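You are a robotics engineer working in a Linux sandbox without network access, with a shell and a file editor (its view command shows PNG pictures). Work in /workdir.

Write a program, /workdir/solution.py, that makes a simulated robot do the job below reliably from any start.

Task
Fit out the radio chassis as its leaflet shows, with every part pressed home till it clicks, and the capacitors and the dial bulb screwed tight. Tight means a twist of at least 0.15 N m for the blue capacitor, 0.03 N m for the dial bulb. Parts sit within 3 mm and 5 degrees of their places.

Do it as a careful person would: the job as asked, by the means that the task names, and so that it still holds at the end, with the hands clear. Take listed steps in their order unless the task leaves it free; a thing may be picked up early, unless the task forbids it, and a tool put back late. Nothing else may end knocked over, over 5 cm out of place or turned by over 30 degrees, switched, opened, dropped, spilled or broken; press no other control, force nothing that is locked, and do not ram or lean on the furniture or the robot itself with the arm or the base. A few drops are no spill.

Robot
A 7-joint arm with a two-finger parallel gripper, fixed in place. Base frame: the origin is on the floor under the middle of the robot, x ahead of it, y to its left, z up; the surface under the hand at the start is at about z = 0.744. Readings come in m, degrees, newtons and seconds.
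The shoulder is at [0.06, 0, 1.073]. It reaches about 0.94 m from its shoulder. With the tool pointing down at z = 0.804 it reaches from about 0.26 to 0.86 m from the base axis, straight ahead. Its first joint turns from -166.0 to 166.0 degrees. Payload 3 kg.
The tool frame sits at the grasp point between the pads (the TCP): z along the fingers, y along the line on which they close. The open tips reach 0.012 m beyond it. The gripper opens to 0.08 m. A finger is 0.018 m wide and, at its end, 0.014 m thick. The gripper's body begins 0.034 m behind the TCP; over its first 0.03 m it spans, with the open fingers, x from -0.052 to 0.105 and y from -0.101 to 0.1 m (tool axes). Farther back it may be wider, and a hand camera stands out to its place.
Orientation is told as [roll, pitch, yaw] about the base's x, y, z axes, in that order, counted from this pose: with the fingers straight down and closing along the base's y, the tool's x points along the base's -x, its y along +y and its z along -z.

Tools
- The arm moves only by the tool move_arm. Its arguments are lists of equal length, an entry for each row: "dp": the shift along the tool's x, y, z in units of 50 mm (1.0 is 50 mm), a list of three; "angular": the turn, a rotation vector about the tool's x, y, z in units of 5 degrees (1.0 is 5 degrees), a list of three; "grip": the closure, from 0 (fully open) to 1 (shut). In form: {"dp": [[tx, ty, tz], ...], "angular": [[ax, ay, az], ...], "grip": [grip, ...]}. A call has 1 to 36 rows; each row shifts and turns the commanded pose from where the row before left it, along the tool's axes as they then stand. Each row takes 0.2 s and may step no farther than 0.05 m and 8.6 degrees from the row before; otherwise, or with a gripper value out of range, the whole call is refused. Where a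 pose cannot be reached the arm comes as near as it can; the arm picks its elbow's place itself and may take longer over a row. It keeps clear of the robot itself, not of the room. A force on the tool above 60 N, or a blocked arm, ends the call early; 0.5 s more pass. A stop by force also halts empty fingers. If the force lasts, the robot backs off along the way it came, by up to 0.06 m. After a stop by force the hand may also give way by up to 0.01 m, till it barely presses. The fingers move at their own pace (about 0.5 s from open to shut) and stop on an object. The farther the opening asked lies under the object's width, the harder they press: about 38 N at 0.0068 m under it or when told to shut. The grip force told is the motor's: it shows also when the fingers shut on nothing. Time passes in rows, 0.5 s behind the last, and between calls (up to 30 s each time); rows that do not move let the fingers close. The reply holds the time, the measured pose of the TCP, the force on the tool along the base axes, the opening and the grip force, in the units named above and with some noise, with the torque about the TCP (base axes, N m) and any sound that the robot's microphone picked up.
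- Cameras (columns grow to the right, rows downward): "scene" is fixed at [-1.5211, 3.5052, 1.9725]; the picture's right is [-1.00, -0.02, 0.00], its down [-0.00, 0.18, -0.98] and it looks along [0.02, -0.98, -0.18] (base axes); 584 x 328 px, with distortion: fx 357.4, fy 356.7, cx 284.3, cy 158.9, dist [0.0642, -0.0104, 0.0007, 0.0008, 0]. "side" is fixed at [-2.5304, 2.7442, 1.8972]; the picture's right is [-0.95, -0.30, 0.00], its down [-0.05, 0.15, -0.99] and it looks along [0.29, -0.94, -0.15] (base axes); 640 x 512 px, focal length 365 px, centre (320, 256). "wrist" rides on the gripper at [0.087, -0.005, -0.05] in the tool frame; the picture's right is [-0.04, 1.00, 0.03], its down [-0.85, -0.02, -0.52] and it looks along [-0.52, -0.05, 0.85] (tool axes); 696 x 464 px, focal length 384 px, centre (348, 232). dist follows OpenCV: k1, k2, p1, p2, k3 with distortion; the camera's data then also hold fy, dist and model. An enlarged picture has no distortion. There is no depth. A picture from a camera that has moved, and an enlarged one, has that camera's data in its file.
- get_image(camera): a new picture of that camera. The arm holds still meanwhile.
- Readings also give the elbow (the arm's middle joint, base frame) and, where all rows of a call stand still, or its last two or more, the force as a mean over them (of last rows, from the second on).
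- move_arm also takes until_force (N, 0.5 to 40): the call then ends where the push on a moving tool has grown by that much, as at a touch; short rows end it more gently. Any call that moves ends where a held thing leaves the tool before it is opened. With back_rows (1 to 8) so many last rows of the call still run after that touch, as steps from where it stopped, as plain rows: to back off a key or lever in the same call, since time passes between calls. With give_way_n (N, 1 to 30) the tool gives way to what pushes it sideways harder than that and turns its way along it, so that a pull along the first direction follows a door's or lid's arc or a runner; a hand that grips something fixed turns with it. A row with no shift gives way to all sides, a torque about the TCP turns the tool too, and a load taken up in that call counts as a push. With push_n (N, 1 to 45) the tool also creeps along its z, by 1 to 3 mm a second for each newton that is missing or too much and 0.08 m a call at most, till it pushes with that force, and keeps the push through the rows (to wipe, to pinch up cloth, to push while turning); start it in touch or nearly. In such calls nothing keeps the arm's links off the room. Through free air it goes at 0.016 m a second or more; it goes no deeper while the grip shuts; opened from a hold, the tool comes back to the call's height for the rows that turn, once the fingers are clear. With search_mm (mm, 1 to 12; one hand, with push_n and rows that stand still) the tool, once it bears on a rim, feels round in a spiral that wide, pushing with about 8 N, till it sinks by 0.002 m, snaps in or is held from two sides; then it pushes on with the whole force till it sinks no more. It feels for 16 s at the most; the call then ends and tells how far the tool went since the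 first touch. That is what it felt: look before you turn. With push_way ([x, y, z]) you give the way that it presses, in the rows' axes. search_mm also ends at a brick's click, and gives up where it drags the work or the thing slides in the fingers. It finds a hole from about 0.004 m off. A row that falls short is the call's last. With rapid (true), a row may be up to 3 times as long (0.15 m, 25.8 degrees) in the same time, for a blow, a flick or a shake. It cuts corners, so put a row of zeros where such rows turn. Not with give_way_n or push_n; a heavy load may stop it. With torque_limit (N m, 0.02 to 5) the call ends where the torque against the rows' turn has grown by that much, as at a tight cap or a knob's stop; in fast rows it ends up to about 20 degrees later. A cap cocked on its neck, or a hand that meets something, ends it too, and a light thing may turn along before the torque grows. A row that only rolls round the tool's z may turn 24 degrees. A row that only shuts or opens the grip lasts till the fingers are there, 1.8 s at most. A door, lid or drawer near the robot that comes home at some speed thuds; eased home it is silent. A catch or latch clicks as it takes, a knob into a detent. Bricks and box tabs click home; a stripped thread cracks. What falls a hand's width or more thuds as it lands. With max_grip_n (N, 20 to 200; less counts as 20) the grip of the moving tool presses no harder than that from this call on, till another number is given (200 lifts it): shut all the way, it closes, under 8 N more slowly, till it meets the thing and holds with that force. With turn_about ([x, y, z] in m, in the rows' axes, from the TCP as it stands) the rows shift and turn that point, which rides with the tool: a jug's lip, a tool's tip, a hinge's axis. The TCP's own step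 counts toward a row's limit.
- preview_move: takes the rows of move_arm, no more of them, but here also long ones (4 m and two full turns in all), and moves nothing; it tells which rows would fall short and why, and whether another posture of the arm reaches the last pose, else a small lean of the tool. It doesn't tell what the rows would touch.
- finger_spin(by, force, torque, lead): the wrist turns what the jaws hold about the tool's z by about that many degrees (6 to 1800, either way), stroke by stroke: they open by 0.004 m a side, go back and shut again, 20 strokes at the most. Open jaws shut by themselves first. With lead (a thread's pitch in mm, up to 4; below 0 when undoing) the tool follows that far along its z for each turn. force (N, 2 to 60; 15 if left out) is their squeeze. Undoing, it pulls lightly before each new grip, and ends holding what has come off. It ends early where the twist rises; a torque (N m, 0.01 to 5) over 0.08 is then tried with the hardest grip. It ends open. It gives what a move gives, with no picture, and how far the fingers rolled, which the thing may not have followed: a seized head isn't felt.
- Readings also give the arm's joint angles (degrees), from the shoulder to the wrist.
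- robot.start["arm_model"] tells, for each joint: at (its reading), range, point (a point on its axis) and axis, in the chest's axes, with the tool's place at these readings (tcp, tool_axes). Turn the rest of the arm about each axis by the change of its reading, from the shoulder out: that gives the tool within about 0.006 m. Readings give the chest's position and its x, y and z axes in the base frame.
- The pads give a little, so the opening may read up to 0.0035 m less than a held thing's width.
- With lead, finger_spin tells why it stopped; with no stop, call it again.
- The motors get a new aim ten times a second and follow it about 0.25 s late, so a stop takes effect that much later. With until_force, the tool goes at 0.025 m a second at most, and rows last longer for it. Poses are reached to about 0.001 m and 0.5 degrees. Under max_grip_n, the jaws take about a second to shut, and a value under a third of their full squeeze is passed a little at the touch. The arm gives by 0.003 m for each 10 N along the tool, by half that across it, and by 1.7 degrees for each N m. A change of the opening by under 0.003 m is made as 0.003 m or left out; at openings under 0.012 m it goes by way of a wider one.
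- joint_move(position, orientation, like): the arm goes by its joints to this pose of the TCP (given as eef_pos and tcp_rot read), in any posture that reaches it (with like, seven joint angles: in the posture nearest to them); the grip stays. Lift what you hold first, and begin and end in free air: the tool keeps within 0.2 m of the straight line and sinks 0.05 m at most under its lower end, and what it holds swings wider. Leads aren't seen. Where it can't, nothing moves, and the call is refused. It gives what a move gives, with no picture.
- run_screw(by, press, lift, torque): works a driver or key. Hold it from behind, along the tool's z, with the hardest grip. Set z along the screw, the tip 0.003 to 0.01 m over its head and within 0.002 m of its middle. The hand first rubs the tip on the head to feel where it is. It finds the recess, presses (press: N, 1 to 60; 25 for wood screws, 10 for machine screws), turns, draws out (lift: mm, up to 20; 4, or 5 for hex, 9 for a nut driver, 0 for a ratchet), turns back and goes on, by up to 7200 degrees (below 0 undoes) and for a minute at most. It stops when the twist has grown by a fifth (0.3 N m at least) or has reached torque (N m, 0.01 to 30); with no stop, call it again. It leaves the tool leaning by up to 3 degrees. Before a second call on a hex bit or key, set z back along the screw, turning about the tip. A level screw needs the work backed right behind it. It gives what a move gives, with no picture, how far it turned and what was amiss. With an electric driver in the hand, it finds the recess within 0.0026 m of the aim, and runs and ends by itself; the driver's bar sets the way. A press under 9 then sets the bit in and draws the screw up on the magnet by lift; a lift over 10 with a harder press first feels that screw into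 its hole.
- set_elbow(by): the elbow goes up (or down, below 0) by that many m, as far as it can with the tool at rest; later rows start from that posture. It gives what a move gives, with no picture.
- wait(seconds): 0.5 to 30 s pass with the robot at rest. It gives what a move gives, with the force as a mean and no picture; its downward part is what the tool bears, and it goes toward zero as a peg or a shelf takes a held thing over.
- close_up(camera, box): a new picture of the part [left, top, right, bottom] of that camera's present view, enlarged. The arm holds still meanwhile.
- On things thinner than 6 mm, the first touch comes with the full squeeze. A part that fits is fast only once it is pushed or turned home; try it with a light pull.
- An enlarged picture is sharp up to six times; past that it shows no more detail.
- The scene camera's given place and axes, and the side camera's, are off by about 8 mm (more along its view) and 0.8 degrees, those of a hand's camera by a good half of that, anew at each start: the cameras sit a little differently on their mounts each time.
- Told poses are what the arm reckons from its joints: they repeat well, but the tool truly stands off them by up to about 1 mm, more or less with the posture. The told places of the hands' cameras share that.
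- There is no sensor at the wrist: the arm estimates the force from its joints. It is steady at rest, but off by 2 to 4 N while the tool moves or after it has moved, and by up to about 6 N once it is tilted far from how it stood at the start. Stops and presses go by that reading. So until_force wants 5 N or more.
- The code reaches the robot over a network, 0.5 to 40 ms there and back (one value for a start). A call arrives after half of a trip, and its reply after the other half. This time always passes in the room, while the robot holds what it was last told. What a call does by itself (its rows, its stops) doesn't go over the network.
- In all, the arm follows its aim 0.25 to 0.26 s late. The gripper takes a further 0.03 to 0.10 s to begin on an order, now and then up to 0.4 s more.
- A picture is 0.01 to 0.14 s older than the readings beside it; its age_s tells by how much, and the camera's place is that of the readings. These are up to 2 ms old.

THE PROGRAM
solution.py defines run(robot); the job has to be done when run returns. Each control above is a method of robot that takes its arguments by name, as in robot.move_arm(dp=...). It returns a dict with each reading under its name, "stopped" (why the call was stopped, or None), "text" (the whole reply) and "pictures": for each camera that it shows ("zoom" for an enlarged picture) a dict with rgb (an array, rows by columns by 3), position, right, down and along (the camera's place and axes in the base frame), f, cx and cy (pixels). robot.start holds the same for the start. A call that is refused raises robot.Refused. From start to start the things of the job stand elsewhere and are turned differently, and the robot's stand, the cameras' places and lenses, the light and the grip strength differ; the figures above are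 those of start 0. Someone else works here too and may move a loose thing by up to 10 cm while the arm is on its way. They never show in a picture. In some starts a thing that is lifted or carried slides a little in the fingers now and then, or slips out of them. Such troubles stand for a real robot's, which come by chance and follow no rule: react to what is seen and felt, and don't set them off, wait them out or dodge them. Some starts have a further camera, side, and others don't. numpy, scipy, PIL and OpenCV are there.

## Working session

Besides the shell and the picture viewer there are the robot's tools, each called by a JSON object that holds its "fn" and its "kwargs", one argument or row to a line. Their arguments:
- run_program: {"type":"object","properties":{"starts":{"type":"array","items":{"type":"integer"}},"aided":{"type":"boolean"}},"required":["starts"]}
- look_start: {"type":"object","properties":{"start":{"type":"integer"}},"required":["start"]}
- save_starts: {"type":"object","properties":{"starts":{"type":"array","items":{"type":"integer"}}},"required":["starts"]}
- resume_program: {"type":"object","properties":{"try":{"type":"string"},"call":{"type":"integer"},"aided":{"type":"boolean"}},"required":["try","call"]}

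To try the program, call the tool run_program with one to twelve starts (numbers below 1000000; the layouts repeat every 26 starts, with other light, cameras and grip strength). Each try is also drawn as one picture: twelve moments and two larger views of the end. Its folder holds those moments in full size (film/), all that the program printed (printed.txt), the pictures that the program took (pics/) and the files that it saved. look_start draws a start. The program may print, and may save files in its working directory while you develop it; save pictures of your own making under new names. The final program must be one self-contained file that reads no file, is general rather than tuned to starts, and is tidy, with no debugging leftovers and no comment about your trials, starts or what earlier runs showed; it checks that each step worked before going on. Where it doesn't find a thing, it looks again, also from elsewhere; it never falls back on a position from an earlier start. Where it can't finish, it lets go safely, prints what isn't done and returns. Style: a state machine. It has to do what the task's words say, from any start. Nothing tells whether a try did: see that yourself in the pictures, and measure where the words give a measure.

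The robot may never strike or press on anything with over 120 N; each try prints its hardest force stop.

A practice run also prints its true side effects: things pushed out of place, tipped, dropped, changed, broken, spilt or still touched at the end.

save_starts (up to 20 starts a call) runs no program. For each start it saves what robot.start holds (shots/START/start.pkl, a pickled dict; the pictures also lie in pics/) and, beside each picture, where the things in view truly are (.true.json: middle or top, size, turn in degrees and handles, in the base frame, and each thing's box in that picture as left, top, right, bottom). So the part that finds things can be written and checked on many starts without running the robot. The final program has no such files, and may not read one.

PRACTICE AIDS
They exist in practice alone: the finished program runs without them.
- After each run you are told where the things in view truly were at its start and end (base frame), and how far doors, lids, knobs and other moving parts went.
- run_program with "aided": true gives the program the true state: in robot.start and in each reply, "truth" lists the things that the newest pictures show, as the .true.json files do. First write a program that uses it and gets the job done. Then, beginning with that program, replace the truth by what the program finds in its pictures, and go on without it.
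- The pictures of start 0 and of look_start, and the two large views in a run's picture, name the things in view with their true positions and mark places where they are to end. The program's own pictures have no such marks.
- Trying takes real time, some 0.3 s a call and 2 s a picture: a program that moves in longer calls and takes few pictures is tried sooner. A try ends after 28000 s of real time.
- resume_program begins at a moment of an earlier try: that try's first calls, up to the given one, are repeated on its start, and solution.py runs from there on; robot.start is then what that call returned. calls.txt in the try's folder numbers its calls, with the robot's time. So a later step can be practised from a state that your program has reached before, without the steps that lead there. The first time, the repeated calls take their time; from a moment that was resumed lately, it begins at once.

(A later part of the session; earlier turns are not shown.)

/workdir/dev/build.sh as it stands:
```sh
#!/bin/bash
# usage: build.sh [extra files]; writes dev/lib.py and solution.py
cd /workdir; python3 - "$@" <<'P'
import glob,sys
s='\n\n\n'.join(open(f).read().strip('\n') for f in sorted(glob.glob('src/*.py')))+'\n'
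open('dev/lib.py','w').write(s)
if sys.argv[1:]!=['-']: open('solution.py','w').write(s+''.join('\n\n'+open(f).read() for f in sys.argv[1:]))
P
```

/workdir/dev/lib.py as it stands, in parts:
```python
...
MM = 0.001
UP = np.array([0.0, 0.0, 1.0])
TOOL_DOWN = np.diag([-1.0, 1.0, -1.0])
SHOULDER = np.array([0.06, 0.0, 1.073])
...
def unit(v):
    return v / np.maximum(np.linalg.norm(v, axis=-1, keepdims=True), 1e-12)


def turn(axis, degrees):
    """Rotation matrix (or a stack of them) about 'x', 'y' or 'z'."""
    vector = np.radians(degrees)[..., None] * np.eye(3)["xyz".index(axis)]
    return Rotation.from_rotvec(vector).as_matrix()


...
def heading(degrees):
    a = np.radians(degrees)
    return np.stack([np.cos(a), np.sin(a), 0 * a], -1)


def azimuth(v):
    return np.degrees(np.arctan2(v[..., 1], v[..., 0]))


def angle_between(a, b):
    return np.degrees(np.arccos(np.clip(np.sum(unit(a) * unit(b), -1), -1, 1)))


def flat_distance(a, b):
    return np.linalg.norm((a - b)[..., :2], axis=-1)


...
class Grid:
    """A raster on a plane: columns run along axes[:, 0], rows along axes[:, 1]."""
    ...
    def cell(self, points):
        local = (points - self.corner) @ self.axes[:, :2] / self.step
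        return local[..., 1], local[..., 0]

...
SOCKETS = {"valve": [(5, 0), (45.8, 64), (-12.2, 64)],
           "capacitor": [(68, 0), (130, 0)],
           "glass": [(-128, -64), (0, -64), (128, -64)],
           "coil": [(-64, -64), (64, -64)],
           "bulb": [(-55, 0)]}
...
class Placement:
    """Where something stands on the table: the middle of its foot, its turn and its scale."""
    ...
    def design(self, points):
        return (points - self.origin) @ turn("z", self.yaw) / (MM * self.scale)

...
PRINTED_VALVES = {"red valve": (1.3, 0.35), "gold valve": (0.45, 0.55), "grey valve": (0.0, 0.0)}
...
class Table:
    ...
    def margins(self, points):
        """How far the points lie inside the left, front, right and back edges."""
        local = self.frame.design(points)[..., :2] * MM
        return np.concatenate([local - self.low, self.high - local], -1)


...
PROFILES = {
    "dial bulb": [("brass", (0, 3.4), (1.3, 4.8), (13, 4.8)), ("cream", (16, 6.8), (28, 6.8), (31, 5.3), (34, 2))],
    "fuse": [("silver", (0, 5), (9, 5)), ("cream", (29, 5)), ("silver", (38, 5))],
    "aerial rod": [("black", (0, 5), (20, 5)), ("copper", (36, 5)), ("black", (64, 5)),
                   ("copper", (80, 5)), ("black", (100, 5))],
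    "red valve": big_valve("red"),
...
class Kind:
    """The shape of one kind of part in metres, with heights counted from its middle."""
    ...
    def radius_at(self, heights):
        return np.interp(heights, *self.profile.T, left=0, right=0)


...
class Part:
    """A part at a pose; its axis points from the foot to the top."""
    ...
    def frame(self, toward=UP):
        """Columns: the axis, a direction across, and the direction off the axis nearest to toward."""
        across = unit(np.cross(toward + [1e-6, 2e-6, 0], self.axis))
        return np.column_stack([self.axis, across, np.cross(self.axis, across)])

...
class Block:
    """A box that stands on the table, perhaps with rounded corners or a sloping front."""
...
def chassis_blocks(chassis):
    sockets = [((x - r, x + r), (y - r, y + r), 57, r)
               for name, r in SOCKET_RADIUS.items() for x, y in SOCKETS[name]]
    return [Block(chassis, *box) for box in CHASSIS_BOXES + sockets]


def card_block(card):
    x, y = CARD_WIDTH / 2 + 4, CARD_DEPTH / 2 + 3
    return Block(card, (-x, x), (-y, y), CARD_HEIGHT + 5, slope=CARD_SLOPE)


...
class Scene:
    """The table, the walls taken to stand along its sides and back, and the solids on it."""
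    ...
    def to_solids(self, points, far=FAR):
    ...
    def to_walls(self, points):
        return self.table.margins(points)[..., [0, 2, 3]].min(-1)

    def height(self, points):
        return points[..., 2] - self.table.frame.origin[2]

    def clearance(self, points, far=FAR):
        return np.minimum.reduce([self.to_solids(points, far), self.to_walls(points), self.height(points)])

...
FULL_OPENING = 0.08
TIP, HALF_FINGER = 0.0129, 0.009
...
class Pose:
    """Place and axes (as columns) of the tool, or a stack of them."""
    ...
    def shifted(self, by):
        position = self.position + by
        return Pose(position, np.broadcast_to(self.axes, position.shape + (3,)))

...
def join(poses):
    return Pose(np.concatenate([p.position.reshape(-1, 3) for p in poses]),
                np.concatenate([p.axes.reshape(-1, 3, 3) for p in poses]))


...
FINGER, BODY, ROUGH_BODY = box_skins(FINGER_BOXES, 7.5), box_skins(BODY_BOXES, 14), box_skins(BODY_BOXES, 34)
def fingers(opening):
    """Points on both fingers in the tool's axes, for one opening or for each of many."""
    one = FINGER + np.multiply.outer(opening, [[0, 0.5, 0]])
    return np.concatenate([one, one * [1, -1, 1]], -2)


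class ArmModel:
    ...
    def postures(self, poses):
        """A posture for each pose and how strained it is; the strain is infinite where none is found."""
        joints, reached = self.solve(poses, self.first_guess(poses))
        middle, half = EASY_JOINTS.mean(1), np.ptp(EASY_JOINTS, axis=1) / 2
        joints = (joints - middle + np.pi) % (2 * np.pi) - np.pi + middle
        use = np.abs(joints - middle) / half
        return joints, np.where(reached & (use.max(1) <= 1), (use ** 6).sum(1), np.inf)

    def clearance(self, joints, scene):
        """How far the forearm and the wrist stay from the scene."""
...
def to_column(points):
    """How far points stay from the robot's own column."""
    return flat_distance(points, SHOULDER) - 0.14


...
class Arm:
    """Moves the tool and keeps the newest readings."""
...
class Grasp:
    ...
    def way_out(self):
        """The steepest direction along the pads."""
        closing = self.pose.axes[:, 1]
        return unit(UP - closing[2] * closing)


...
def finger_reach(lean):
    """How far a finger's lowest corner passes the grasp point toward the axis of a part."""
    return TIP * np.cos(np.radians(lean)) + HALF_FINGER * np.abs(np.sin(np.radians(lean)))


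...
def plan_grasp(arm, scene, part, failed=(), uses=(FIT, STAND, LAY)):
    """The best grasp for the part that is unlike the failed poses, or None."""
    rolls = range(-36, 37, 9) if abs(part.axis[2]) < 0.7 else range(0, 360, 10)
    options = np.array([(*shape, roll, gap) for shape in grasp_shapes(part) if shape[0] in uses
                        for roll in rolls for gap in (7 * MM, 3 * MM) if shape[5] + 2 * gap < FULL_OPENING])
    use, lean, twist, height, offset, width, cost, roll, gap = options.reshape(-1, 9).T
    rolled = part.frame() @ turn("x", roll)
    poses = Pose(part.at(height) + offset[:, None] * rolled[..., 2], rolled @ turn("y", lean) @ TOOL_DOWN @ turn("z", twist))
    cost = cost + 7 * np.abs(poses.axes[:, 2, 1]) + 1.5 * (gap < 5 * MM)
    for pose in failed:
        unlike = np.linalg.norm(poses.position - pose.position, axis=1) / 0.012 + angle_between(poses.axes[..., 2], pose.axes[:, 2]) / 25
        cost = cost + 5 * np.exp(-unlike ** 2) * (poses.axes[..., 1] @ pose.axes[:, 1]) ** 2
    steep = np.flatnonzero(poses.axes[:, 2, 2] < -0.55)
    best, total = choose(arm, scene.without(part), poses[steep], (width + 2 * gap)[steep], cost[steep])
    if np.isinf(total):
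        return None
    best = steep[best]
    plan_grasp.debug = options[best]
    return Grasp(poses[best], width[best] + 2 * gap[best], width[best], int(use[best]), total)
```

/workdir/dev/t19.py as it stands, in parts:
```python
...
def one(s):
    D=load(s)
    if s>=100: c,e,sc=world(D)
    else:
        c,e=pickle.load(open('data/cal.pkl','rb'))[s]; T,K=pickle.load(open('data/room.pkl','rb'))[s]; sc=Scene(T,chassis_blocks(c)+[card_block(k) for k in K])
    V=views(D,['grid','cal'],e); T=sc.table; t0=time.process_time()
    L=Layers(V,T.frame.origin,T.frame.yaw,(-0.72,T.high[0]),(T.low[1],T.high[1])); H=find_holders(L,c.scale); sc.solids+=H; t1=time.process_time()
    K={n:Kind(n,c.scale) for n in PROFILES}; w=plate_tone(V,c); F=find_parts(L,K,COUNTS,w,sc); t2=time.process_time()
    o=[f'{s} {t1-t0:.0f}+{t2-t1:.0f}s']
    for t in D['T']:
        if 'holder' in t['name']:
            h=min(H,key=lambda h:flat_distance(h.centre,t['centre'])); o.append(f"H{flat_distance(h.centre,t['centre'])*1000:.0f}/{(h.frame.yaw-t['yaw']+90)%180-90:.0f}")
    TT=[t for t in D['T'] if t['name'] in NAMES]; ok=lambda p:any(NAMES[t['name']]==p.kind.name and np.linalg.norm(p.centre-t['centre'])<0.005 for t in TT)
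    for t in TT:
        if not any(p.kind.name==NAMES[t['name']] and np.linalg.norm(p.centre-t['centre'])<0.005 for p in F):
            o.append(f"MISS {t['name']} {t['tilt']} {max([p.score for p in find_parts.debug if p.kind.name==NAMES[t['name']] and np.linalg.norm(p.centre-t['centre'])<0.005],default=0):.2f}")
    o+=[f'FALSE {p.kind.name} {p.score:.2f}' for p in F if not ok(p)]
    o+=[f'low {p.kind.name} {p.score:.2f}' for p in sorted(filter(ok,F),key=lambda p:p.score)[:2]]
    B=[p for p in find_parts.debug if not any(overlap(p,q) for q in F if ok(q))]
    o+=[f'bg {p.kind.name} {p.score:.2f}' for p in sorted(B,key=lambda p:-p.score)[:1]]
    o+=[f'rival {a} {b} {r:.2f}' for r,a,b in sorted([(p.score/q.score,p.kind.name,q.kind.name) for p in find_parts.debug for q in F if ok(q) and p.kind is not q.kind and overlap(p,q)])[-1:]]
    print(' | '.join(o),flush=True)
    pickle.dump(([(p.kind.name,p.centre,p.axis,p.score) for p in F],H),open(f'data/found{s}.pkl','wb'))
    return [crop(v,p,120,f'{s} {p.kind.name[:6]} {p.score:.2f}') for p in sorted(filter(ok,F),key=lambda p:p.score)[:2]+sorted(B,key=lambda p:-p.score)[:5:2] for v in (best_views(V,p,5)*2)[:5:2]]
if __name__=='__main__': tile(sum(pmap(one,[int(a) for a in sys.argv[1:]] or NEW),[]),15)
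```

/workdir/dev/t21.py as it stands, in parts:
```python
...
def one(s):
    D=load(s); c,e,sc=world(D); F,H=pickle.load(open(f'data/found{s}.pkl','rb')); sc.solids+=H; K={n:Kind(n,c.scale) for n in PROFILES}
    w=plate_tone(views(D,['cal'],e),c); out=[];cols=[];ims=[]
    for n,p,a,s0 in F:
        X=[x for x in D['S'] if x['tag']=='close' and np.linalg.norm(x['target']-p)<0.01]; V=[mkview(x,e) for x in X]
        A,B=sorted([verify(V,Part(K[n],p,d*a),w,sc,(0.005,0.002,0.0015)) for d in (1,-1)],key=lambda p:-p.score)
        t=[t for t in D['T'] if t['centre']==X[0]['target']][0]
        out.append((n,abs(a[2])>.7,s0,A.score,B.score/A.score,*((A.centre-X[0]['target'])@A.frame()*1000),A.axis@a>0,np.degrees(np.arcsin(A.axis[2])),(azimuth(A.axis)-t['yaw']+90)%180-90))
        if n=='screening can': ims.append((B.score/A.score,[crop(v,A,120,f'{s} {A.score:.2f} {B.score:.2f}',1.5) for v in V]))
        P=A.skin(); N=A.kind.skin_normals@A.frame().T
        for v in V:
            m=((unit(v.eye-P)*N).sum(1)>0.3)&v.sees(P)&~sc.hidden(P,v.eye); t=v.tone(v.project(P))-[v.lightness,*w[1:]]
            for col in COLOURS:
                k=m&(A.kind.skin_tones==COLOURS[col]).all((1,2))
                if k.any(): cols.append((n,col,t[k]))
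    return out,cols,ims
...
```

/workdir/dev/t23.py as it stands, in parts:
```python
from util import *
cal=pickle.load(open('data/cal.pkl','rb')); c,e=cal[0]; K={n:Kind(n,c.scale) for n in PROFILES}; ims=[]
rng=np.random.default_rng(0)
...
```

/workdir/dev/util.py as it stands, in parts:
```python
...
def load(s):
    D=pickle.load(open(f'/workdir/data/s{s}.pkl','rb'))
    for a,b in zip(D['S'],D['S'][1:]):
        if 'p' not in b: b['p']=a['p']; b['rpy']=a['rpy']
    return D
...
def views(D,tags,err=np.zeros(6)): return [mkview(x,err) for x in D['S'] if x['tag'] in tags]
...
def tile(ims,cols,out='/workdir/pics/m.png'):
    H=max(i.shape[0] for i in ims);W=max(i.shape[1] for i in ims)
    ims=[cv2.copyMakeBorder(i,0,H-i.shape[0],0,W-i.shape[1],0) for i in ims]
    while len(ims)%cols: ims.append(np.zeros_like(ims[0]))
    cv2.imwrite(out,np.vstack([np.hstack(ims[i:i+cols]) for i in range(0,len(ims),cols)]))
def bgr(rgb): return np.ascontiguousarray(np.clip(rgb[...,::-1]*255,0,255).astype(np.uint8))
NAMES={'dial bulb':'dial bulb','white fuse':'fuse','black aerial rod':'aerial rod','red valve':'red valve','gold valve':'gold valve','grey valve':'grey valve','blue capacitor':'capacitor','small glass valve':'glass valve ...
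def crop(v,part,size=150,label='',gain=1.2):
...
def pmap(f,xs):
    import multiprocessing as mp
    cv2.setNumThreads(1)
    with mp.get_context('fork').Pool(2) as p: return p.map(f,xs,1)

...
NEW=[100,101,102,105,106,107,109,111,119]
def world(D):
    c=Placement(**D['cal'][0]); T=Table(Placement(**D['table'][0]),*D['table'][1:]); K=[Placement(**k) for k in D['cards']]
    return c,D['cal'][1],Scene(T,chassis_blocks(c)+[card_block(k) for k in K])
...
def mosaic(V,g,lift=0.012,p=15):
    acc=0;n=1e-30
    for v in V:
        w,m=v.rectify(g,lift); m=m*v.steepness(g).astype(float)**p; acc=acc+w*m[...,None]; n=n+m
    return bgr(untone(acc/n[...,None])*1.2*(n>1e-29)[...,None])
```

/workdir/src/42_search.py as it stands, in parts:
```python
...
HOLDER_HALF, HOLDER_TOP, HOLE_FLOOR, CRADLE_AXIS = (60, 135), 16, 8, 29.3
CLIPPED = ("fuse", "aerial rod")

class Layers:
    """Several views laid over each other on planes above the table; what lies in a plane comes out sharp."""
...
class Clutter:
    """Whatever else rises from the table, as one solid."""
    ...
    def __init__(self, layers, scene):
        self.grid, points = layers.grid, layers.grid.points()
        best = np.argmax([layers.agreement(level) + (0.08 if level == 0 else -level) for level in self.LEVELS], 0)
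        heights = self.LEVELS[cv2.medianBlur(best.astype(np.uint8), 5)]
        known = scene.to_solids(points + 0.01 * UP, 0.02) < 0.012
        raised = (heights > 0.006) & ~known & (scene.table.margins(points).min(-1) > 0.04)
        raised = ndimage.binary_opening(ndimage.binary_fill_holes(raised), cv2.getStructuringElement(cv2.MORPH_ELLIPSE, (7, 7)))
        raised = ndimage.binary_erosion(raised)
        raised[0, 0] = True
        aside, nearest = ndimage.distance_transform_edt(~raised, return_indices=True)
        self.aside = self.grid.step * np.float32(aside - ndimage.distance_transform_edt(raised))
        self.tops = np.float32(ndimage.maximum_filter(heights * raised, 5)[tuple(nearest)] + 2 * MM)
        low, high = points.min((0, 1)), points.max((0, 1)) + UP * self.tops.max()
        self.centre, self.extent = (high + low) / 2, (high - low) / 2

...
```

View /workdir/pics/m.png

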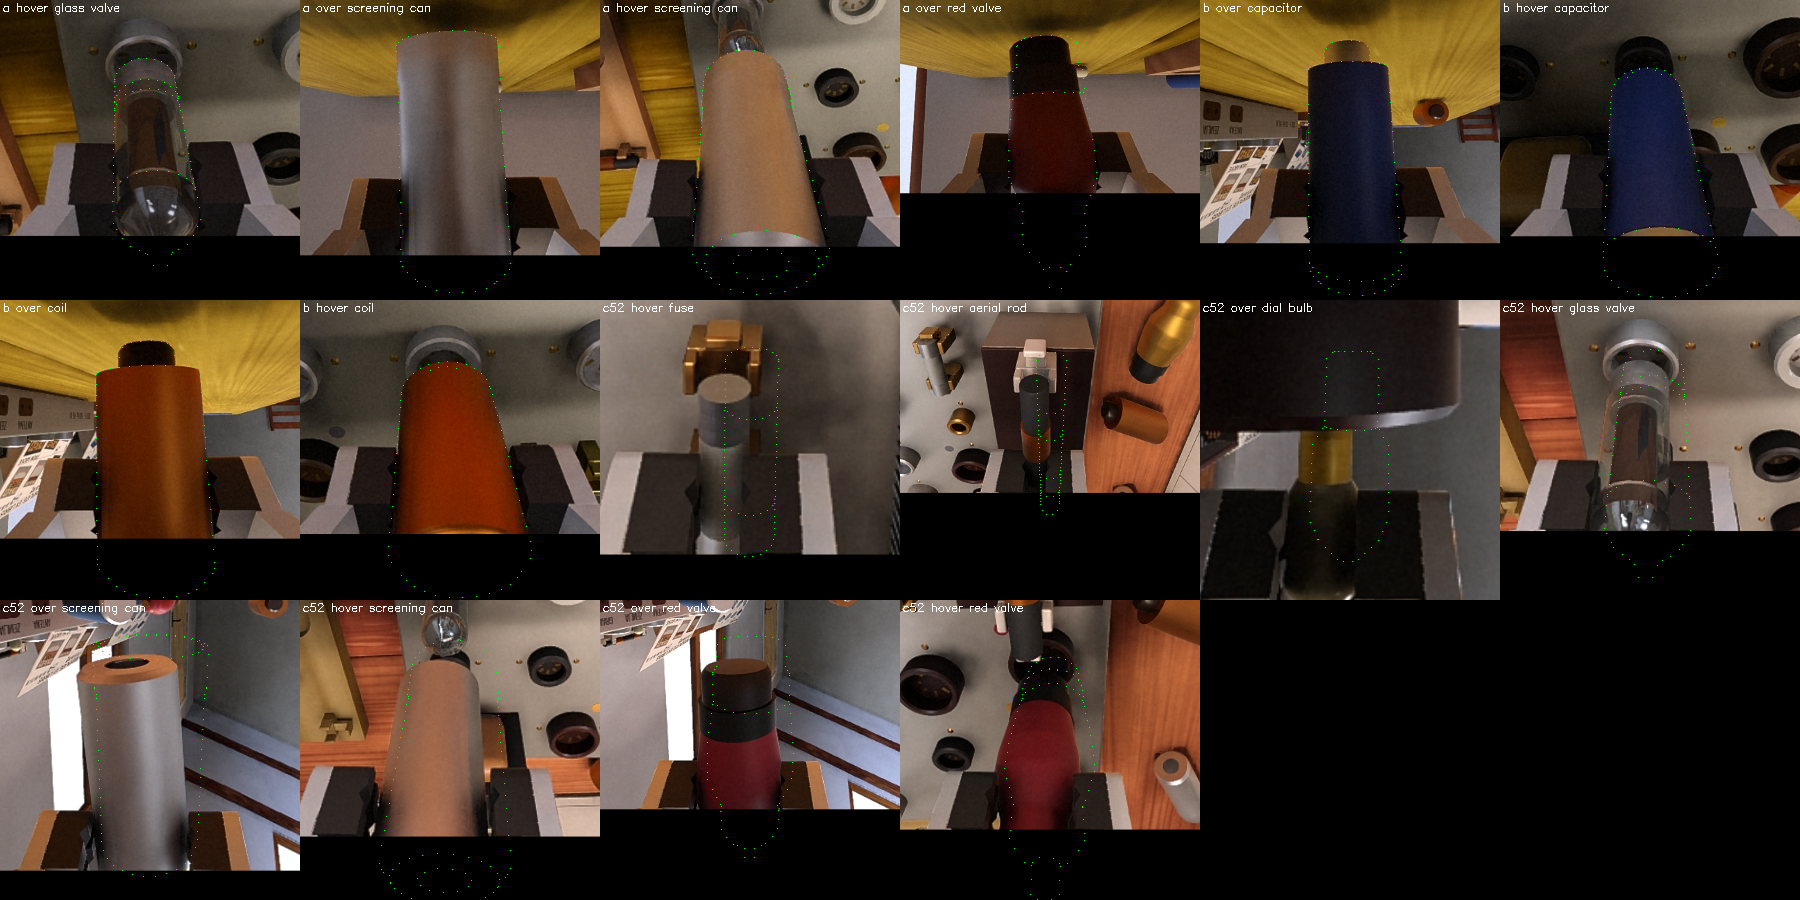

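```bash
cd /workdir && cat > src/60_plan.py <<'E'
# ---------------------------------------------------------------- choosing grasps and places

# Heights over the foot (design mm) at which parts are gripped: from the top, then from the side, the best first.
GRIPS = {"dial bulb": (31, (30.5, 23)), "fuse": (None, (19,)), "aerial rod": (None, (50, 30, 70, 10, 90)),
         "capacitor": (64, (56, 48, 38, 22)), "glass valve": (49, (46, 38, 28, 14)), "coil": (56, (50, 44, 35, 21)),
         "screening can": (61, (54, 46, 34, 16)), **dict.fromkeys(PRINTED_VALVES, (77, (49, 45, 71, 13)))}
FIT, STAND, LAY = range(3)
SLACKS = (7 * MM, 3.5 * MM)


@dataclass
class Move:
    """Where the hand takes or leaves a part, and how wide it is open there."""
    pose: Pose
    opening: float
    cost: float


@dataclass
class Grasp(Move):
    """A way to take a part, after which it can be fitted, stood up, or only laid down elsewhere."""
    use: int
    width: float


def way_out(axes):
    """The steepest direction along the pads."""
    closing = axes[..., 1]
    return unit(UP - closing[..., 2:] * closing)


def shortfall(gap, least, ample):
    return np.where(gap < least * MM, np.inf, 5 * (np.maximum(ample - gap / MM, 0) / (ample - least)) ** 2)


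def hand_tests(arm, scene, poses, openings):
    """Functions that give costs for some of the poses, the quickest first: for tight room and for strain."""
    def at(some, out, points):
        return poses[some].shifted(out * way_out(poses.axes[some])).world(points)

    def rough(some, out=0.0):
        return np.where(scene.clearance(at(some, out, ROUGH_BODY), 4 * MM).min(1) > 3 * MM, 0, np.inf)

    def tips(some):
        points = np.hstack([at(some, out, fingers(openings[some])) for out in (0, 0.02)])
        return (0.3 * shortfall(scene.height(points).min(1), 1, 3)
                + shortfall(scene.to_solids(points, 6 * MM).min(1), 0.7, 6))

    def posture(some):
        joints, strain = arm.model.postures(poses[some])
        return (0.6 * strain + 0.1 * np.linalg.norm(joints - arm.joints, axis=1)
                + shortfall(arm.model.clearance(joints, scene), 12, 40))

    def body(some):
        points = at(some, 0.0, BODY)
        return (0.3 * shortfall(scene.height(points).min(1), 3, 9) + rough(some, 0.03)
                + shortfall(scene.to_solids(points, 12 * MM).min(1), 3, 12)
                + shortfall(np.minimum(scene.to_walls(points[:, ::3]), to_column(points[:, ::3])).min(1), 8, 30))

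    return [rough, posture, tips, body]


def choose(cost, tests):
    """Index and total cost of the best option; the cost is infinite if none passes the tests."""
    totals, order = np.full(len(cost) + 1, np.inf), np.argsort(cost)
    for some in np.split(order, range(50, len(order), 200)):
        running = cost[some]
        for test in tests:
            hopeful = running < totals.min()
            some, running = some[hopeful], running[hopeful]
            if len(some):
                running = running + test(some)
        totals[some] = running
    return np.argmin(totals), totals.min()


def finger_reach(lean):
    """How far a finger's lowest corner passes the grasp point toward the axis of a part."""
    return TIP * np.cos(np.radians(lean)) + HALF_FINGER * np.abs(np.sin(np.radians(lean)))


def span(kind, skew, along):
    """Middle and width of the part between pads that are skewed against its axis and shifted along themselves."""
    points = kind.skin @ turn("z", skew)
    across = points[np.abs(points[:, 0] - along) < HALF_FINGER + 1.5 * MM * bool(skew), 1]
    return (across.max() + across.min()) / 2, np.ptp(across)


def straight_grasps(kind, lies):
    """Rows of use, skew, lean toward the top, twist, shift along and across the pads, width and cost."""
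    top, sides = GRIPS[kind.name]
    for lean, twist in product((50, 45, 40, 35, 20, 10, 0, -10, -20, -35, -45), (0, 180)):
        lowest = (np.concatenate([FINGER, ROUGH_BODY]) @ (turn("y", lean) @ TOOL_DOWN @ turn("z", twist))[0]).min()
        for rank, grip in enumerate(sides):
            along, over_foot = grip * kind.mm - kind.length / 2, grip * kind.mm + lowest
            use, cost = LAY, 7 + abs(lean) / 45 + 50 * abs(along)
            if kind.name == "fuse" and abs(lean) == 20:
                use, cost, along = FIT, 0, -np.sign(lean) * 0.5 * MM
            elif kind.name == "aerial rod" and abs(lean) <= 20 and rank == 0:
                use, cost = FIT, abs(lean) / 15
            elif top and lean >= 35 and over_foot > 3.5 * MM:
                use, cost = STAND, abs(lean - 46) / 10 + 0.3 * (rank + shortfall(over_foot, 3, 12)) + (2 if lies else 6)
            yield use, 0, lean, twist, along, *span(kind, 0, along), cost
    if top and not lies:
        along = top * kind.mm - kind.length / 2
        yield FIT, 0, 90, 0, along, 0, 2 * kind.radius_at(along - 8 * MM), 0


def skewed_grasps(kind):
    """Likewise for grasps that take a lying part aslant or by its ends."""
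    for skew, side in product((-75, -60, -45, -30, -15, 15, 30, 45, 60, 75, 90), (-1, 0, 1)):
        along = side * np.abs(heading(skew)) @ [kind.length / 5, 4 * MM, 0]
        middle, width = span(kind, skew, along)
        for lean, twist in product((-35, -20, -10, 0, 10, 20, 35), (0, 180)):
            cost = (9 if skew == 90 else 9.5 + abs(skew) / 25) + abs(side) + abs(lean) / 30
            yield LAY, skew, lean, twist, along, middle, width, cost


def plan_grasp(arm, scene, part, failed=()):
    """The best grasp for the part that is unlike the failed poses, or None."""
    kind, lies = part.kind, abs(part.axis[2]) < 0.7
    shapes, rolls, bites = list(straight_grasps(kind, lies)), range(0, 360, 10), [(np.inf, 0)]
    if lies:
        shapes, rolls = shapes + list(skewed_grasps(kind)), (0, -7, 7, -14, 14, -22, 22, -32, 32)
        bites = [(bite, 5 * MM / bite) for bite in {max(kind.radius - 3 * MM, 3.2 * MM),
                                                    max(0.35 * kind.radius, 3.2 * MM), 2 * MM}]
        bites += [(7 * MM, 0)] * (kind.name == "aerial rod")
    options = np.array([(*shape, roll, *bite, slack) for shape, roll, bite, slack in product(shapes, rolls, bites, SLACKS)
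                        if shape[6] + 2 * slack < FULL_OPENING + 2 * MM])
    use, skew, lean, twist, along, across, width, cost, roll, bite, shallow, slack = options.T
    frames = part.frame() @ turn("z", skew) @ turn("x", roll)
    shifts = np.stack([along, across, np.maximum(finger_reach(lean) - bite, 0)], 1)
    poses = Pose(part.centre + (frames @ shifts[..., None])[..., 0], frames @ turn("y", lean) @ TOOL_DOWN @ turn("z", twist))
    openings = np.minimum(width + 2 * slack, FULL_OPENING)
    cost = np.where(poses.axes[:, 2, 2] < -0.55, cost + shallow + 7 * np.abs(poses.axes[:, 2, 1]), np.inf)
    for pose in failed:
        unlike = (np.linalg.norm(poses.position - pose.position, axis=1) / 0.012
                  + angle_between(poses.axes[..., 2], pose.axes[:, 2]) / 25)
        cost += 5 * np.exp(-unlike ** 2) * (poses.axes[..., 1] @ pose.axes[:, 1]) ** 8
    best, total = choose(cost, hand_tests(arm, scene, poses, openings))
    plan_grasp.debug = options[min(best, len(options) - 1)]
    return Grasp(poses[best], openings[best], total, int(use[best]), width[best]) if np.isfinite(total) else None


def attitude(arm, held, axis):
    """Axes of the tool that turn the held part's axis that way, with the hand above it or as it is now."""
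    toward = arm.pose.axes[2] + [0.001, 0, -0.1] if abs(axis[2]) < 0.7 else np.array([0.0, 1.0, 0.0])
    return replace(held, axis=axis).frame() @ held.frame(toward).T


def plan_seating(arm, scene, held, seated):
    """The best pose of the hand that has the held part where the seated one is to be, or None."""
    yaws = [0, 180] if held.kind.name in CLIPPED else range(0, 360, 10)
    yaw, slack = np.array(list(product(yaws, SLACKS))).T
    axes = turn("z", yaw) @ attitude(arm, held, seated.axis)
    poses, openings = Pose(seated.centre - axes @ held.centre, axes), arm.width + 2 * slack
    tested = poses.shifted(UP * 3 * MM * (held.kind.name in CLIPPED))
    best, total = choose(1.0 * (slack < 5 * MM), hand_tests(arm, scene, tested, openings))
    return Move(poses[best], openings[best], total) if np.isfinite(total) else None


def free_spots(scene, near):
    """The best places on the table for setting a part down, and their costs."""
    table = scene.table
    spots = Grid(table.frame.origin, turn("z", table.frame.yaw), (-0.5, 0.5), table.low[1] + [0.09, 0.42], 0.03)
    spots = spots.points().reshape(-1, 3)
    cost = (1.5 * shortfall(scene.to_solids(spots + 0.01 * UP, 0.11), 50, 110) + 2 * flat_distance(spots, near)
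            + 1.5 * shortfall(table.margins(spots).min(1), 85, 170))
    best = np.argsort(cost + np.where(flat_distance(spots, SHOULDER) > 0.3, 0, np.inf))[:60]
    return spots[best], cost[best]


def plan_setting_down(arm, scene, held, upright, near):
    """The best pose of the hand that stands or lays the held part on the table, or None.

    A laid part leaves room for the leaning grasp that stands it up, and would roll along the table's edge.
    """
    spots, cost = free_spots(scene, near)
    spot, yaw = np.array(list(product(range(len(spots)), range(0, 360, 15)))).T
    axes = turn("z", yaw) @ attitude(arm, held, UP if upright else heading(0))
    centres = spots[spot] + UP * (held.kind.length / 2 if upright else held.kind.radius)
    poses = Pose(centres - axes @ held.centre, axes)
    openings = np.full(len(poses), min(arm.width + 2 * SLACKS[0], FULL_OPENING))
    cost, tests = cost[spot], hand_tests(arm, scene, poses, openings)
    if not upright:
        lean = 20 if held.kind.name in CLIPPED else 45
        again = Pose(spots[spot] + 0.02 * (UP + heading(yaw)), turn("z", yaw) @ turn("y", lean) @ TOOL_DOWN)
        cost = cost + 2 * (heading(yaw) @ heading(scene.table.frame.yaw)) ** 2
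        tests += hand_tests(arm, scene, again, openings)
    best, total = choose(cost, tests)
    return Move(poses[best], openings[best], total) if np.isfinite(total) else None
E
cat > dev/t22.py <<'E'
from util import *
import types
ORDER=[('dial bulb',(-55,0,48.5)),('fuse',(-118,0,62)),('aerial rod',(-105,64,102))]+[('capacitor',(*p,48.5)) for p in SOCKETS['capacitor']]+[('gold valve',(5,0,48.5)),('grey valve',(45.8,64,48.5)),('red valve',(-12.2,64,48.5))]+[(n,(*p,48.5)) for n,k in(('glass valve','glass'),('coil','coil'),('screening can','glass')) for p in SOCKETS[k]]
def setup(s):
    D=load(s)
    if s>=100: c,e,sc=world(D)
    else:
        c,e=pickle.load(open('data/cal.pkl','rb'))[s]; T,K=pickle.load(open('data/room.pkl','rb'))[s]; sc=Scene(T,chassis_blocks(c)+[card_block(k) for k in K])
    F,H=pickle.load(open(f'data/found{s}.pkl','rb')); K={n:Kind(n,c.scale) for n in PROFILES}; T=sc.table
    F=[Part(K[n],p,a) for n,p,a,_ in F]; sc.solids+=H+F
    V=views(D,['grid','cal'],e); L=Layers(V,T.frame.origin,T.frame.yaw,(-0.72,T.high[0]),(T.low[1],T.high[1])); C=Clutter(L,sc)
    if s>=100: sc.solids.append(C)
    else: sc.solids+=[Block(Placement(np.array([*t['centre'][:2],T.frame.origin[2]]),t['yaw'],1),(-500*t['size'][0],500*t['size'][0]),(-500*t['size'][1],500*t['size'][1]),1000*t['size'][2]) for t in D['T'] if 'block' in t['name'] or 'wedge' in t['name']]
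    im=mosaic(V,L.grid); im[(C.aside>0)&(C.aside<.003)]=(0,255,0)
    arm=Arm(types.SimpleNamespace(start=D['start']))
    seats=[Part(K[n],c.world(p),heading(c.yaw)) if n in CLIPPED else Part(K[n],c.world(p)+UP*K[n].length/2,UP) for n,p in ORDER]
    return D,c,sc,F,K,L,im,arm,seats
def one(s):
    D,c,sc,F,K,L,im,arm,seats=setup(s); T=sc.table; o=[str(s)]; t0=time.process_time(); n=0
    for p in F:
        i=max(i for i,(n,_) in enumerate(ORDER) if n==p.kind.name); later=Scene(T,[x for x in sc.solids if not(isinstance(x,Part) and x.kind.name in [n for n,_ in ORDER[:i]] and x.kind is not p.kind)]+seats[:i])
        g=plan_grasp(arm,later,p)
        if g is None or g.cost>12:
            d=plan_grasp.debug; g0=plan_grasp(arm,sc,p); f=lambda g,d:'NONE' if g is None else f'u{g.use} c{g.cost:.0f} s{d[1]:.0f} l{d[2]:.0f} r{d[8]:.0f} b{d[9]*1000:.0f}'
            o.append(f'{p.kind.name[:6]} {f(g,d)} (now {g0.cost if g0 else 99:.0f})'); cv2.circle(im,np.int32(L.grid.cell(p.centre))[::-1],22,(0,0,255) if g is None else (255,255,0))
    print(' | '.join(o),round(time.process_time()-t0),flush=True); im=im[::-1][60:].copy(); cv2.putText(im,str(s),(5,20),0,0.7,(255,255,255),2); return im
if __name__=='__main__': tile(pmap(one,[int(a) for a in sys.argv[1:]] or NEW),3)
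E
python3 - <<'E'
import re
s=open('/workdir/src/42_search.py').read()
s=s.replace("""        raised = ndimage.binary_opening(ndimage.binary_fill_holes(raised), cv2.getStructuringElement(cv2.MORPH_ELLIPSE, (7, 7)))
        raised = ndimage.binary_erosion(raised)
""","""        disc = cv2.getStructuringElement(cv2.MORPH_ELLIPSE, (7, 7))
        patches = ndimage.label(ndimage.binary_opening(ndimage.binary_fill_holes(raised), disc))[0]
        raised = ndimage.binary_erosion((patches > 0) & (np.bincount(patches.ravel())[patches] > 90))
""")
open('/workdir/src/42_search.py','w').write(s)
E
export OMP_NUM_THREADS=1; dev/build.sh - && time python3 dev/t22.py 100 101 102 105 106 107 109 111 119 3 4 8 10 12 13 15 16 17
```

```text
100 | gold v u2 c16 s-60 l20 r0 b5 (now 16) | grey v u2 c13 s-45 l0 r0 b5 (now 13) 3
101 | gold v u2 c17 s45 l20 r7 b5 (now 14) | red va u2 c13 s0 l-35 r0 b2 (now 13) 4
105 | capaci u2 c15 s45 l-10 r0 b11 (now 15) 3
102 | screen u2 c18 s90 l10 r0 b2 (now 18) | capaci u2 c12 s90 l-35 r0 b11 (now 12) | glass  NONE (now 99) 7
106 | grey v u2 c13 s15 l-10 r0 b6 (now 13) | gold v u2 c16 s-45 l20 r-7 b6 (now 16) 3
107 | dial b u2 c13 s30 l10 r0 b3 (now 13) 2
109 | coil u2 c13 s90 l-10 r0 b5 (now 11) 2
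111 | coil u2 c15 s-30 l0 r0 b6 (now 12) | capaci u2 c13 s15 l20 r0 b11 (now 13) | glass  u2 c17 s15 l-20 r0 b7 (now 13) 5
119 | dial b u2 c24 s-75 l-20 r-7 b2 (now 24) | capaci u2 c18 s-45 l-10 r-7 b2 (now 18) 6
4 1
3 | screen u2 c18 s0 l-10 r-7 b2 (now 16) | dial b u2 c15 s90 l20 r0 b3 (now 15) | glass  u2 c16 s0 l10 r-14 b2 (now 16) 7
8 | glass  u2 c16 s60 l20 r0 b7 (now 15) | glass  u2 c16 s90 l-35 r0 b3 (now 16) 5
10 | screen u2 c14 s0 l0 r14 b2 (now 14) 3
13 | coil u2 c12 s0 l0 r-14 b2 (now 12) | dial b NONE (now 99) 2
12 | dial b u2 c13 s-45 l0 r0 b4 (now 13) | screen u2 c14 s90 l35 r7 b6 (now 11) | capaci u2 c14 s90 l-20 r0 b5 (now 14) | glass  u2 c13 s0 l-10 r-7 b2 (now 12) 5
15 | screen u2 c12 s90 l-20 r0 b5 (now 12) | glass  u2 c12 s90 l-20 r0 b3 (now 11) 2
17 | red va u2 c15 s45 l10 r7 b6 (now 15) 3
16 | screen u2 c14 s45 l-10 r0 b6 (now 13) | coil u2 c12 s90 l35 r0 b12 (now 14) | glass  u2 c14 s-45 l0 r0 b7 (now 14) | glass  u2 c19 s45 l10 r0 b4 (now 15) 6
real	0m54.016s
user	1m41.265s
sys	0m1.065s
```

```bash
cd /workdir && export OMP_NUM_THREADS=1 && cat > dev/t24.py <<'E'
from t22 import *
def build(part,X):
    skew,lean,roll,along,bite,slack,tw=X.T; kind=part.kind; twist=180*(tw>0)
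    p=np.vstack([kind.flank,kind.profile]); p=np.vstack([p,p*[1,-1]]); a=np.radians(skew)[:,None]
    x=p[:,0]*np.cos(a)+p[:,1]*np.sin(a); y=-p[:,0]*np.sin(a)+p[:,1]*np.cos(a); along=along*(np.abs(heading(skew))@[kind.length*.35,6*MM,0]); m=np.abs(x-along[:,None])<.0105
    lo,hi=np.where(m,y,9).min(1),np.where(m,y,-9).max(1)
    frames = part.frame() @ turn("z", skew) @ turn("x", roll)
    shifts = np.stack([along, (lo+hi)/2, np.maximum(finger_reach(lean) - bite, 0)], 1)
    poses = Pose(part.centre + (frames @ shifts[..., None])[..., 0], frames @ turn("y", lean) @ TOOL_DOWN @ turn("z", twist))
    return poses,np.minimum(hi-lo+2*slack,.08),9.5+abs(skew)/25+abs(X[:,3])+abs(lean)/30+5*MM/bite+7*np.abs(poses.axes[:,2,1])
def one(s):
    D,c,sc,F,K,L,im,arm,seats=setup(s); rng=np.random.default_rng(0)
    for p in F:
        g=plan_grasp(arm,sc,p)
        if g is None or g.cost>14:
            lo,hi=np.array([[-90,-45,-30,-1,.002,.0035,-1],[90,45,30,1,p.kind.radius-.003,.007,1]]); X=rng.uniform(lo,hi,(40000,7)); o=[]
            for it in range(4):
                P,W,C=build(p,X); b,t=choose(C,hand_tests(arm,sc,P,W)); o.append(round(t,1))
                if np.isinf(t): break
                x=X[b]; X=np.clip(x+rng.normal(size=(1000,7))*(hi-lo)*[.04,.05,.05,.2,.15,.2,0],lo,hi); X[0]=x
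            print(s,p.kind.name,g and round(g.cost,1),np.array(o),X[0].round(3),flush=True)
pmap(one,[100,102,106,119,3,8])
E
time python3 dev/t24.py
```

```text
100 gold valve 15.6 [14.8 14.1 14.  13.9] [-57.572  18.892  -2.774  -0.14    0.007   0.006  -0.344]
102 screening can 18.2 [17.7 17.3 17.3 17.3] [81.109 12.988  1.834 -0.006  0.004  0.007 -0.195]
106 gold valve 15.7 [14.7 14.1 13.8 13.8] [-25.574  31.821  -2.636   0.802   0.006   0.007  -0.126]
102 glass valve None [inf] [39.979 -4.431 -2.656 -0.516  0.002  0.004  0.995]
102 glass valve 17.7 [14.6 14.1 13.8 13.8] [48.636 -3.341  0.482  0.465  0.005  0.006  0.362]
119 dial bulb 23.9 [19.5 18.4 18.4 18.4] [-86.156  -3.537  -0.627  -0.544   0.003   0.007  -0.171]
3 screening can 15.7 [16.4 15.1 14.5 14.4] [43.49  -9.102  1.538  1.     0.007  0.006 -0.158]
119 capacitor 17.9 [inf] [39.979 -4.431 -2.656 -0.516  0.003  0.004  0.995]
3 dial bulb 14.6 [15.4 15.2 15.2 15.2] [66.186 21.427  1.481  0.032  0.004  0.005  0.033]
3 glass valve 15.6 [15.6 15.3 15.1 15. ] [10.836 19.964 -6.956  1.     0.004  0.007  0.683]
8 glass valve 15.2 [15.3 14.7 14.6 14.5] [-59.694   1.795  -1.272  -0.257   0.005   0.007  -0.447]
8 glass valve 15.8 [15.3 14.8 14.6 14.5] [-53.333  27.817   1.968   0.137   0.004   0.006  -0.955]
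real	0m30.171s
user	0m53.369s
sys	0m0.969s
```

```bash
cd /workdir && export OMP_NUM_THREADS=1 && cat > dev/t25.py <<'E'
from t22 import *
ht=lib.hand_tests
for s,name in ((102,'glass valve'),(119,'capacitor'),(119,'dial bulb'),(102,'screening can')):
    D,c,sc,F,K,L,im,arm,seats=setup(s)
    p=max([p for p in F if p.kind.name==name],key=lambda p:c.design(p.centre)[1]); print(s,name,c.design(p.centre).round(),round(azimuth(p.axis)-c.yaw),flat_distance(p.centre,SHOULDER),[ (b.frame.design(p.centre)+[0,96,0]).round() for b in sc.solids if getattr(b,'slope',0)])
    for skip in ((),(1,),(2,),(0,3)):
        lib.hand_tests=lambda *a:[t for i,t in enumerate(ht(*a)) if i not in skip]
        g=plan_grasp(arm,sc,p); print('  ',skip,g and (round(g.cost,1),plan_grasp.debug.round(3),np.degrees(arm.model.postures(join([g.pose]))[0]).round()))
print(D['start']['arm_model']['range'])
E
python3 dev/t25.py
```

```text
102 glass valve [-140.  154.    8.] -265 0.8380070441772954 [array([453., -87.,   8.]), array([-168.,  -62.,    8.])]
   () None
   (1,) (np.float64(10.3), array([ 2.   ,  0.   , 20.   ,  0.   , -0.002,  0.   ,  0.02 ,  7.542,  0.   ,  0.004,  1.412,  0.007]), array([[  53.,  118.,    0.,   56.,  138.,  183., -202.]]))
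   (2,) None
   (0, 3) (np.float64(13.2), array([  2.   ,   0.   , -20.   ,   0.   ,  -0.002,   0.   ,   0.02 ,   7.542,   0.   ,   0.004,   1.412,   0.007]), array([[64., 78.,  0., 45., -7., 42., 22.]]))
119 capacitor [-58. 148.  13.] -390 0.763911821732935 [array([-58., -47.,  12.]), array([608., -16.,  12.]), array([1321., -555.,   13.])]
   () (np.float64(17.9), array([  2.   , -45.   , -10.   , 180.   ,   0.013,   0.009,   0.049,  12.633,  -7.   ,   0.002,   2.5  ,   0.007]), array([[14., 70.,  0., 49.,  7., 70., -4.]]))
   (1,) (np.float64(16.3), array([  2.   , -45.   , -20.   , 180.   ,   0.013,   0.009,   0.049,  12.967,  -7.   ,   0.002,   2.5  ,   0.007]), array([[ 14.,  96.,   0.,  32.,   7., 105.,  -1.]]))
   (2,) (np.float64(15.7), array([  2.   , -45.   ,   0.   , 180.   ,   0.   ,   0.   ,   0.055,  11.3  , -14.   ,   0.005,   1.059,   0.007]), array([[ 14.,  65.,   0.,  62.,  18.,  54., -11.]]))
   (0, 3) (np.float64(7.5), array([  1.   ,   0.   ,  35.   , 180.   ,  -0.014,  -0.   ,   0.027,   4.872,  -7.   ,   0.005,   1.059,   0.007]), array([[ 14.,  60.,   0.,  76.,  56.,  35., -88.]]))
119 dial bulb [ 92. 167.   7.] -208 0.7519617540924781 [array([ 91., -45.,   7.]), array([754., -14.,   7.]), array([1464., -625.,    8.])]
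   () (np.float64(23.9), array([  2.   , -75.   , -20.   , 180.   ,   0.006,  -0.   ,   0.033,  14.167,  -7.   ,   0.002,   2.5  ,   0.007]), array([[   6.,   56.,    0.,   83.,  -29.,   26., -137.]]))
   (1,) (np.float64(17.9), array([  2.   , -30.   , -10.   , 180.   ,   0.   ,   0.   ,   0.022,  11.033,   0.   ,   0.002,   2.5  ,   0.007]), array([[   5.,   57.,    0.,   80.,    9.,   34., -214.]]))
   (2,) (np.float64(20.6), array([  2.   , -60.   , -10.   , 180.   ,   0.   ,  -0.   ,   0.031,  12.233,   7.   ,   0.003,   1.562,   0.007]), array([[   5.,   57.,    0.,   81.,   14.,   31., -187.]]))
   (0, 3) (np.float64(9.0), array([ 2.   ,  0.   ,  0.   ,  0.   ,  0.006, -0.   ,  0.013,  7.291,  0.   ,  0.004,  1.389,  0.007]), array([[  6.,  62.,   0.,  68.,   1.,  49., -56.]]))
102 screening can [115. 170.  16.] -171 0.7989893176886685 [array([702., -96.,  16.]), array([ 87., -40.,  16.])]
   () (np.float64(18.2), array([ 2.   , 90.   , 10.   ,  0.   ,  0.   ,  0.   ,  0.066,  9.333, 14.   ,  0.002,  2.5  ,  0.007]), array([[  48.,   67.,    0.,   61.,  -19.,   42., -172.]]))
   (1,) (np.float64(16.9), array([  2.   ,  90.   , -20.   , 180.   ,   0.004,   0.   ,   0.066,  10.667,   7.   ,   0.002,   2.5  ,   0.007]), array([[ 62., 126.,   0.,  46., -87., 183., -99.]]))
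   (2,) (np.float64(17.2), array([ 2.   , 90.   , 10.   ,  0.   ,  0.   ,  0.   ,  0.066,  9.333, 14.   ,  0.002,  2.5  ,  0.007]), array([[  48.,   67.,    0.,   61.,  -19.,   42., -172.]]))
   (0, 3) (np.float64(6.8), array([  1.   ,   0.   ,  40.   ,   0.   ,   0.019,   0.   ,   0.031,   2.657, -14.   ,   0.006,   0.89 ,   0.007]), array([[ 54.,  71.,   0.,  56., -52.,  55., -50.]]))
[[-164.0, 164.0], [-99.0, 99.0], [-164.0, 164.0], [6.0, 174.0], [-164.0, 164.0], [-33.0, 179.0], [-209.0, 119.0]]
```

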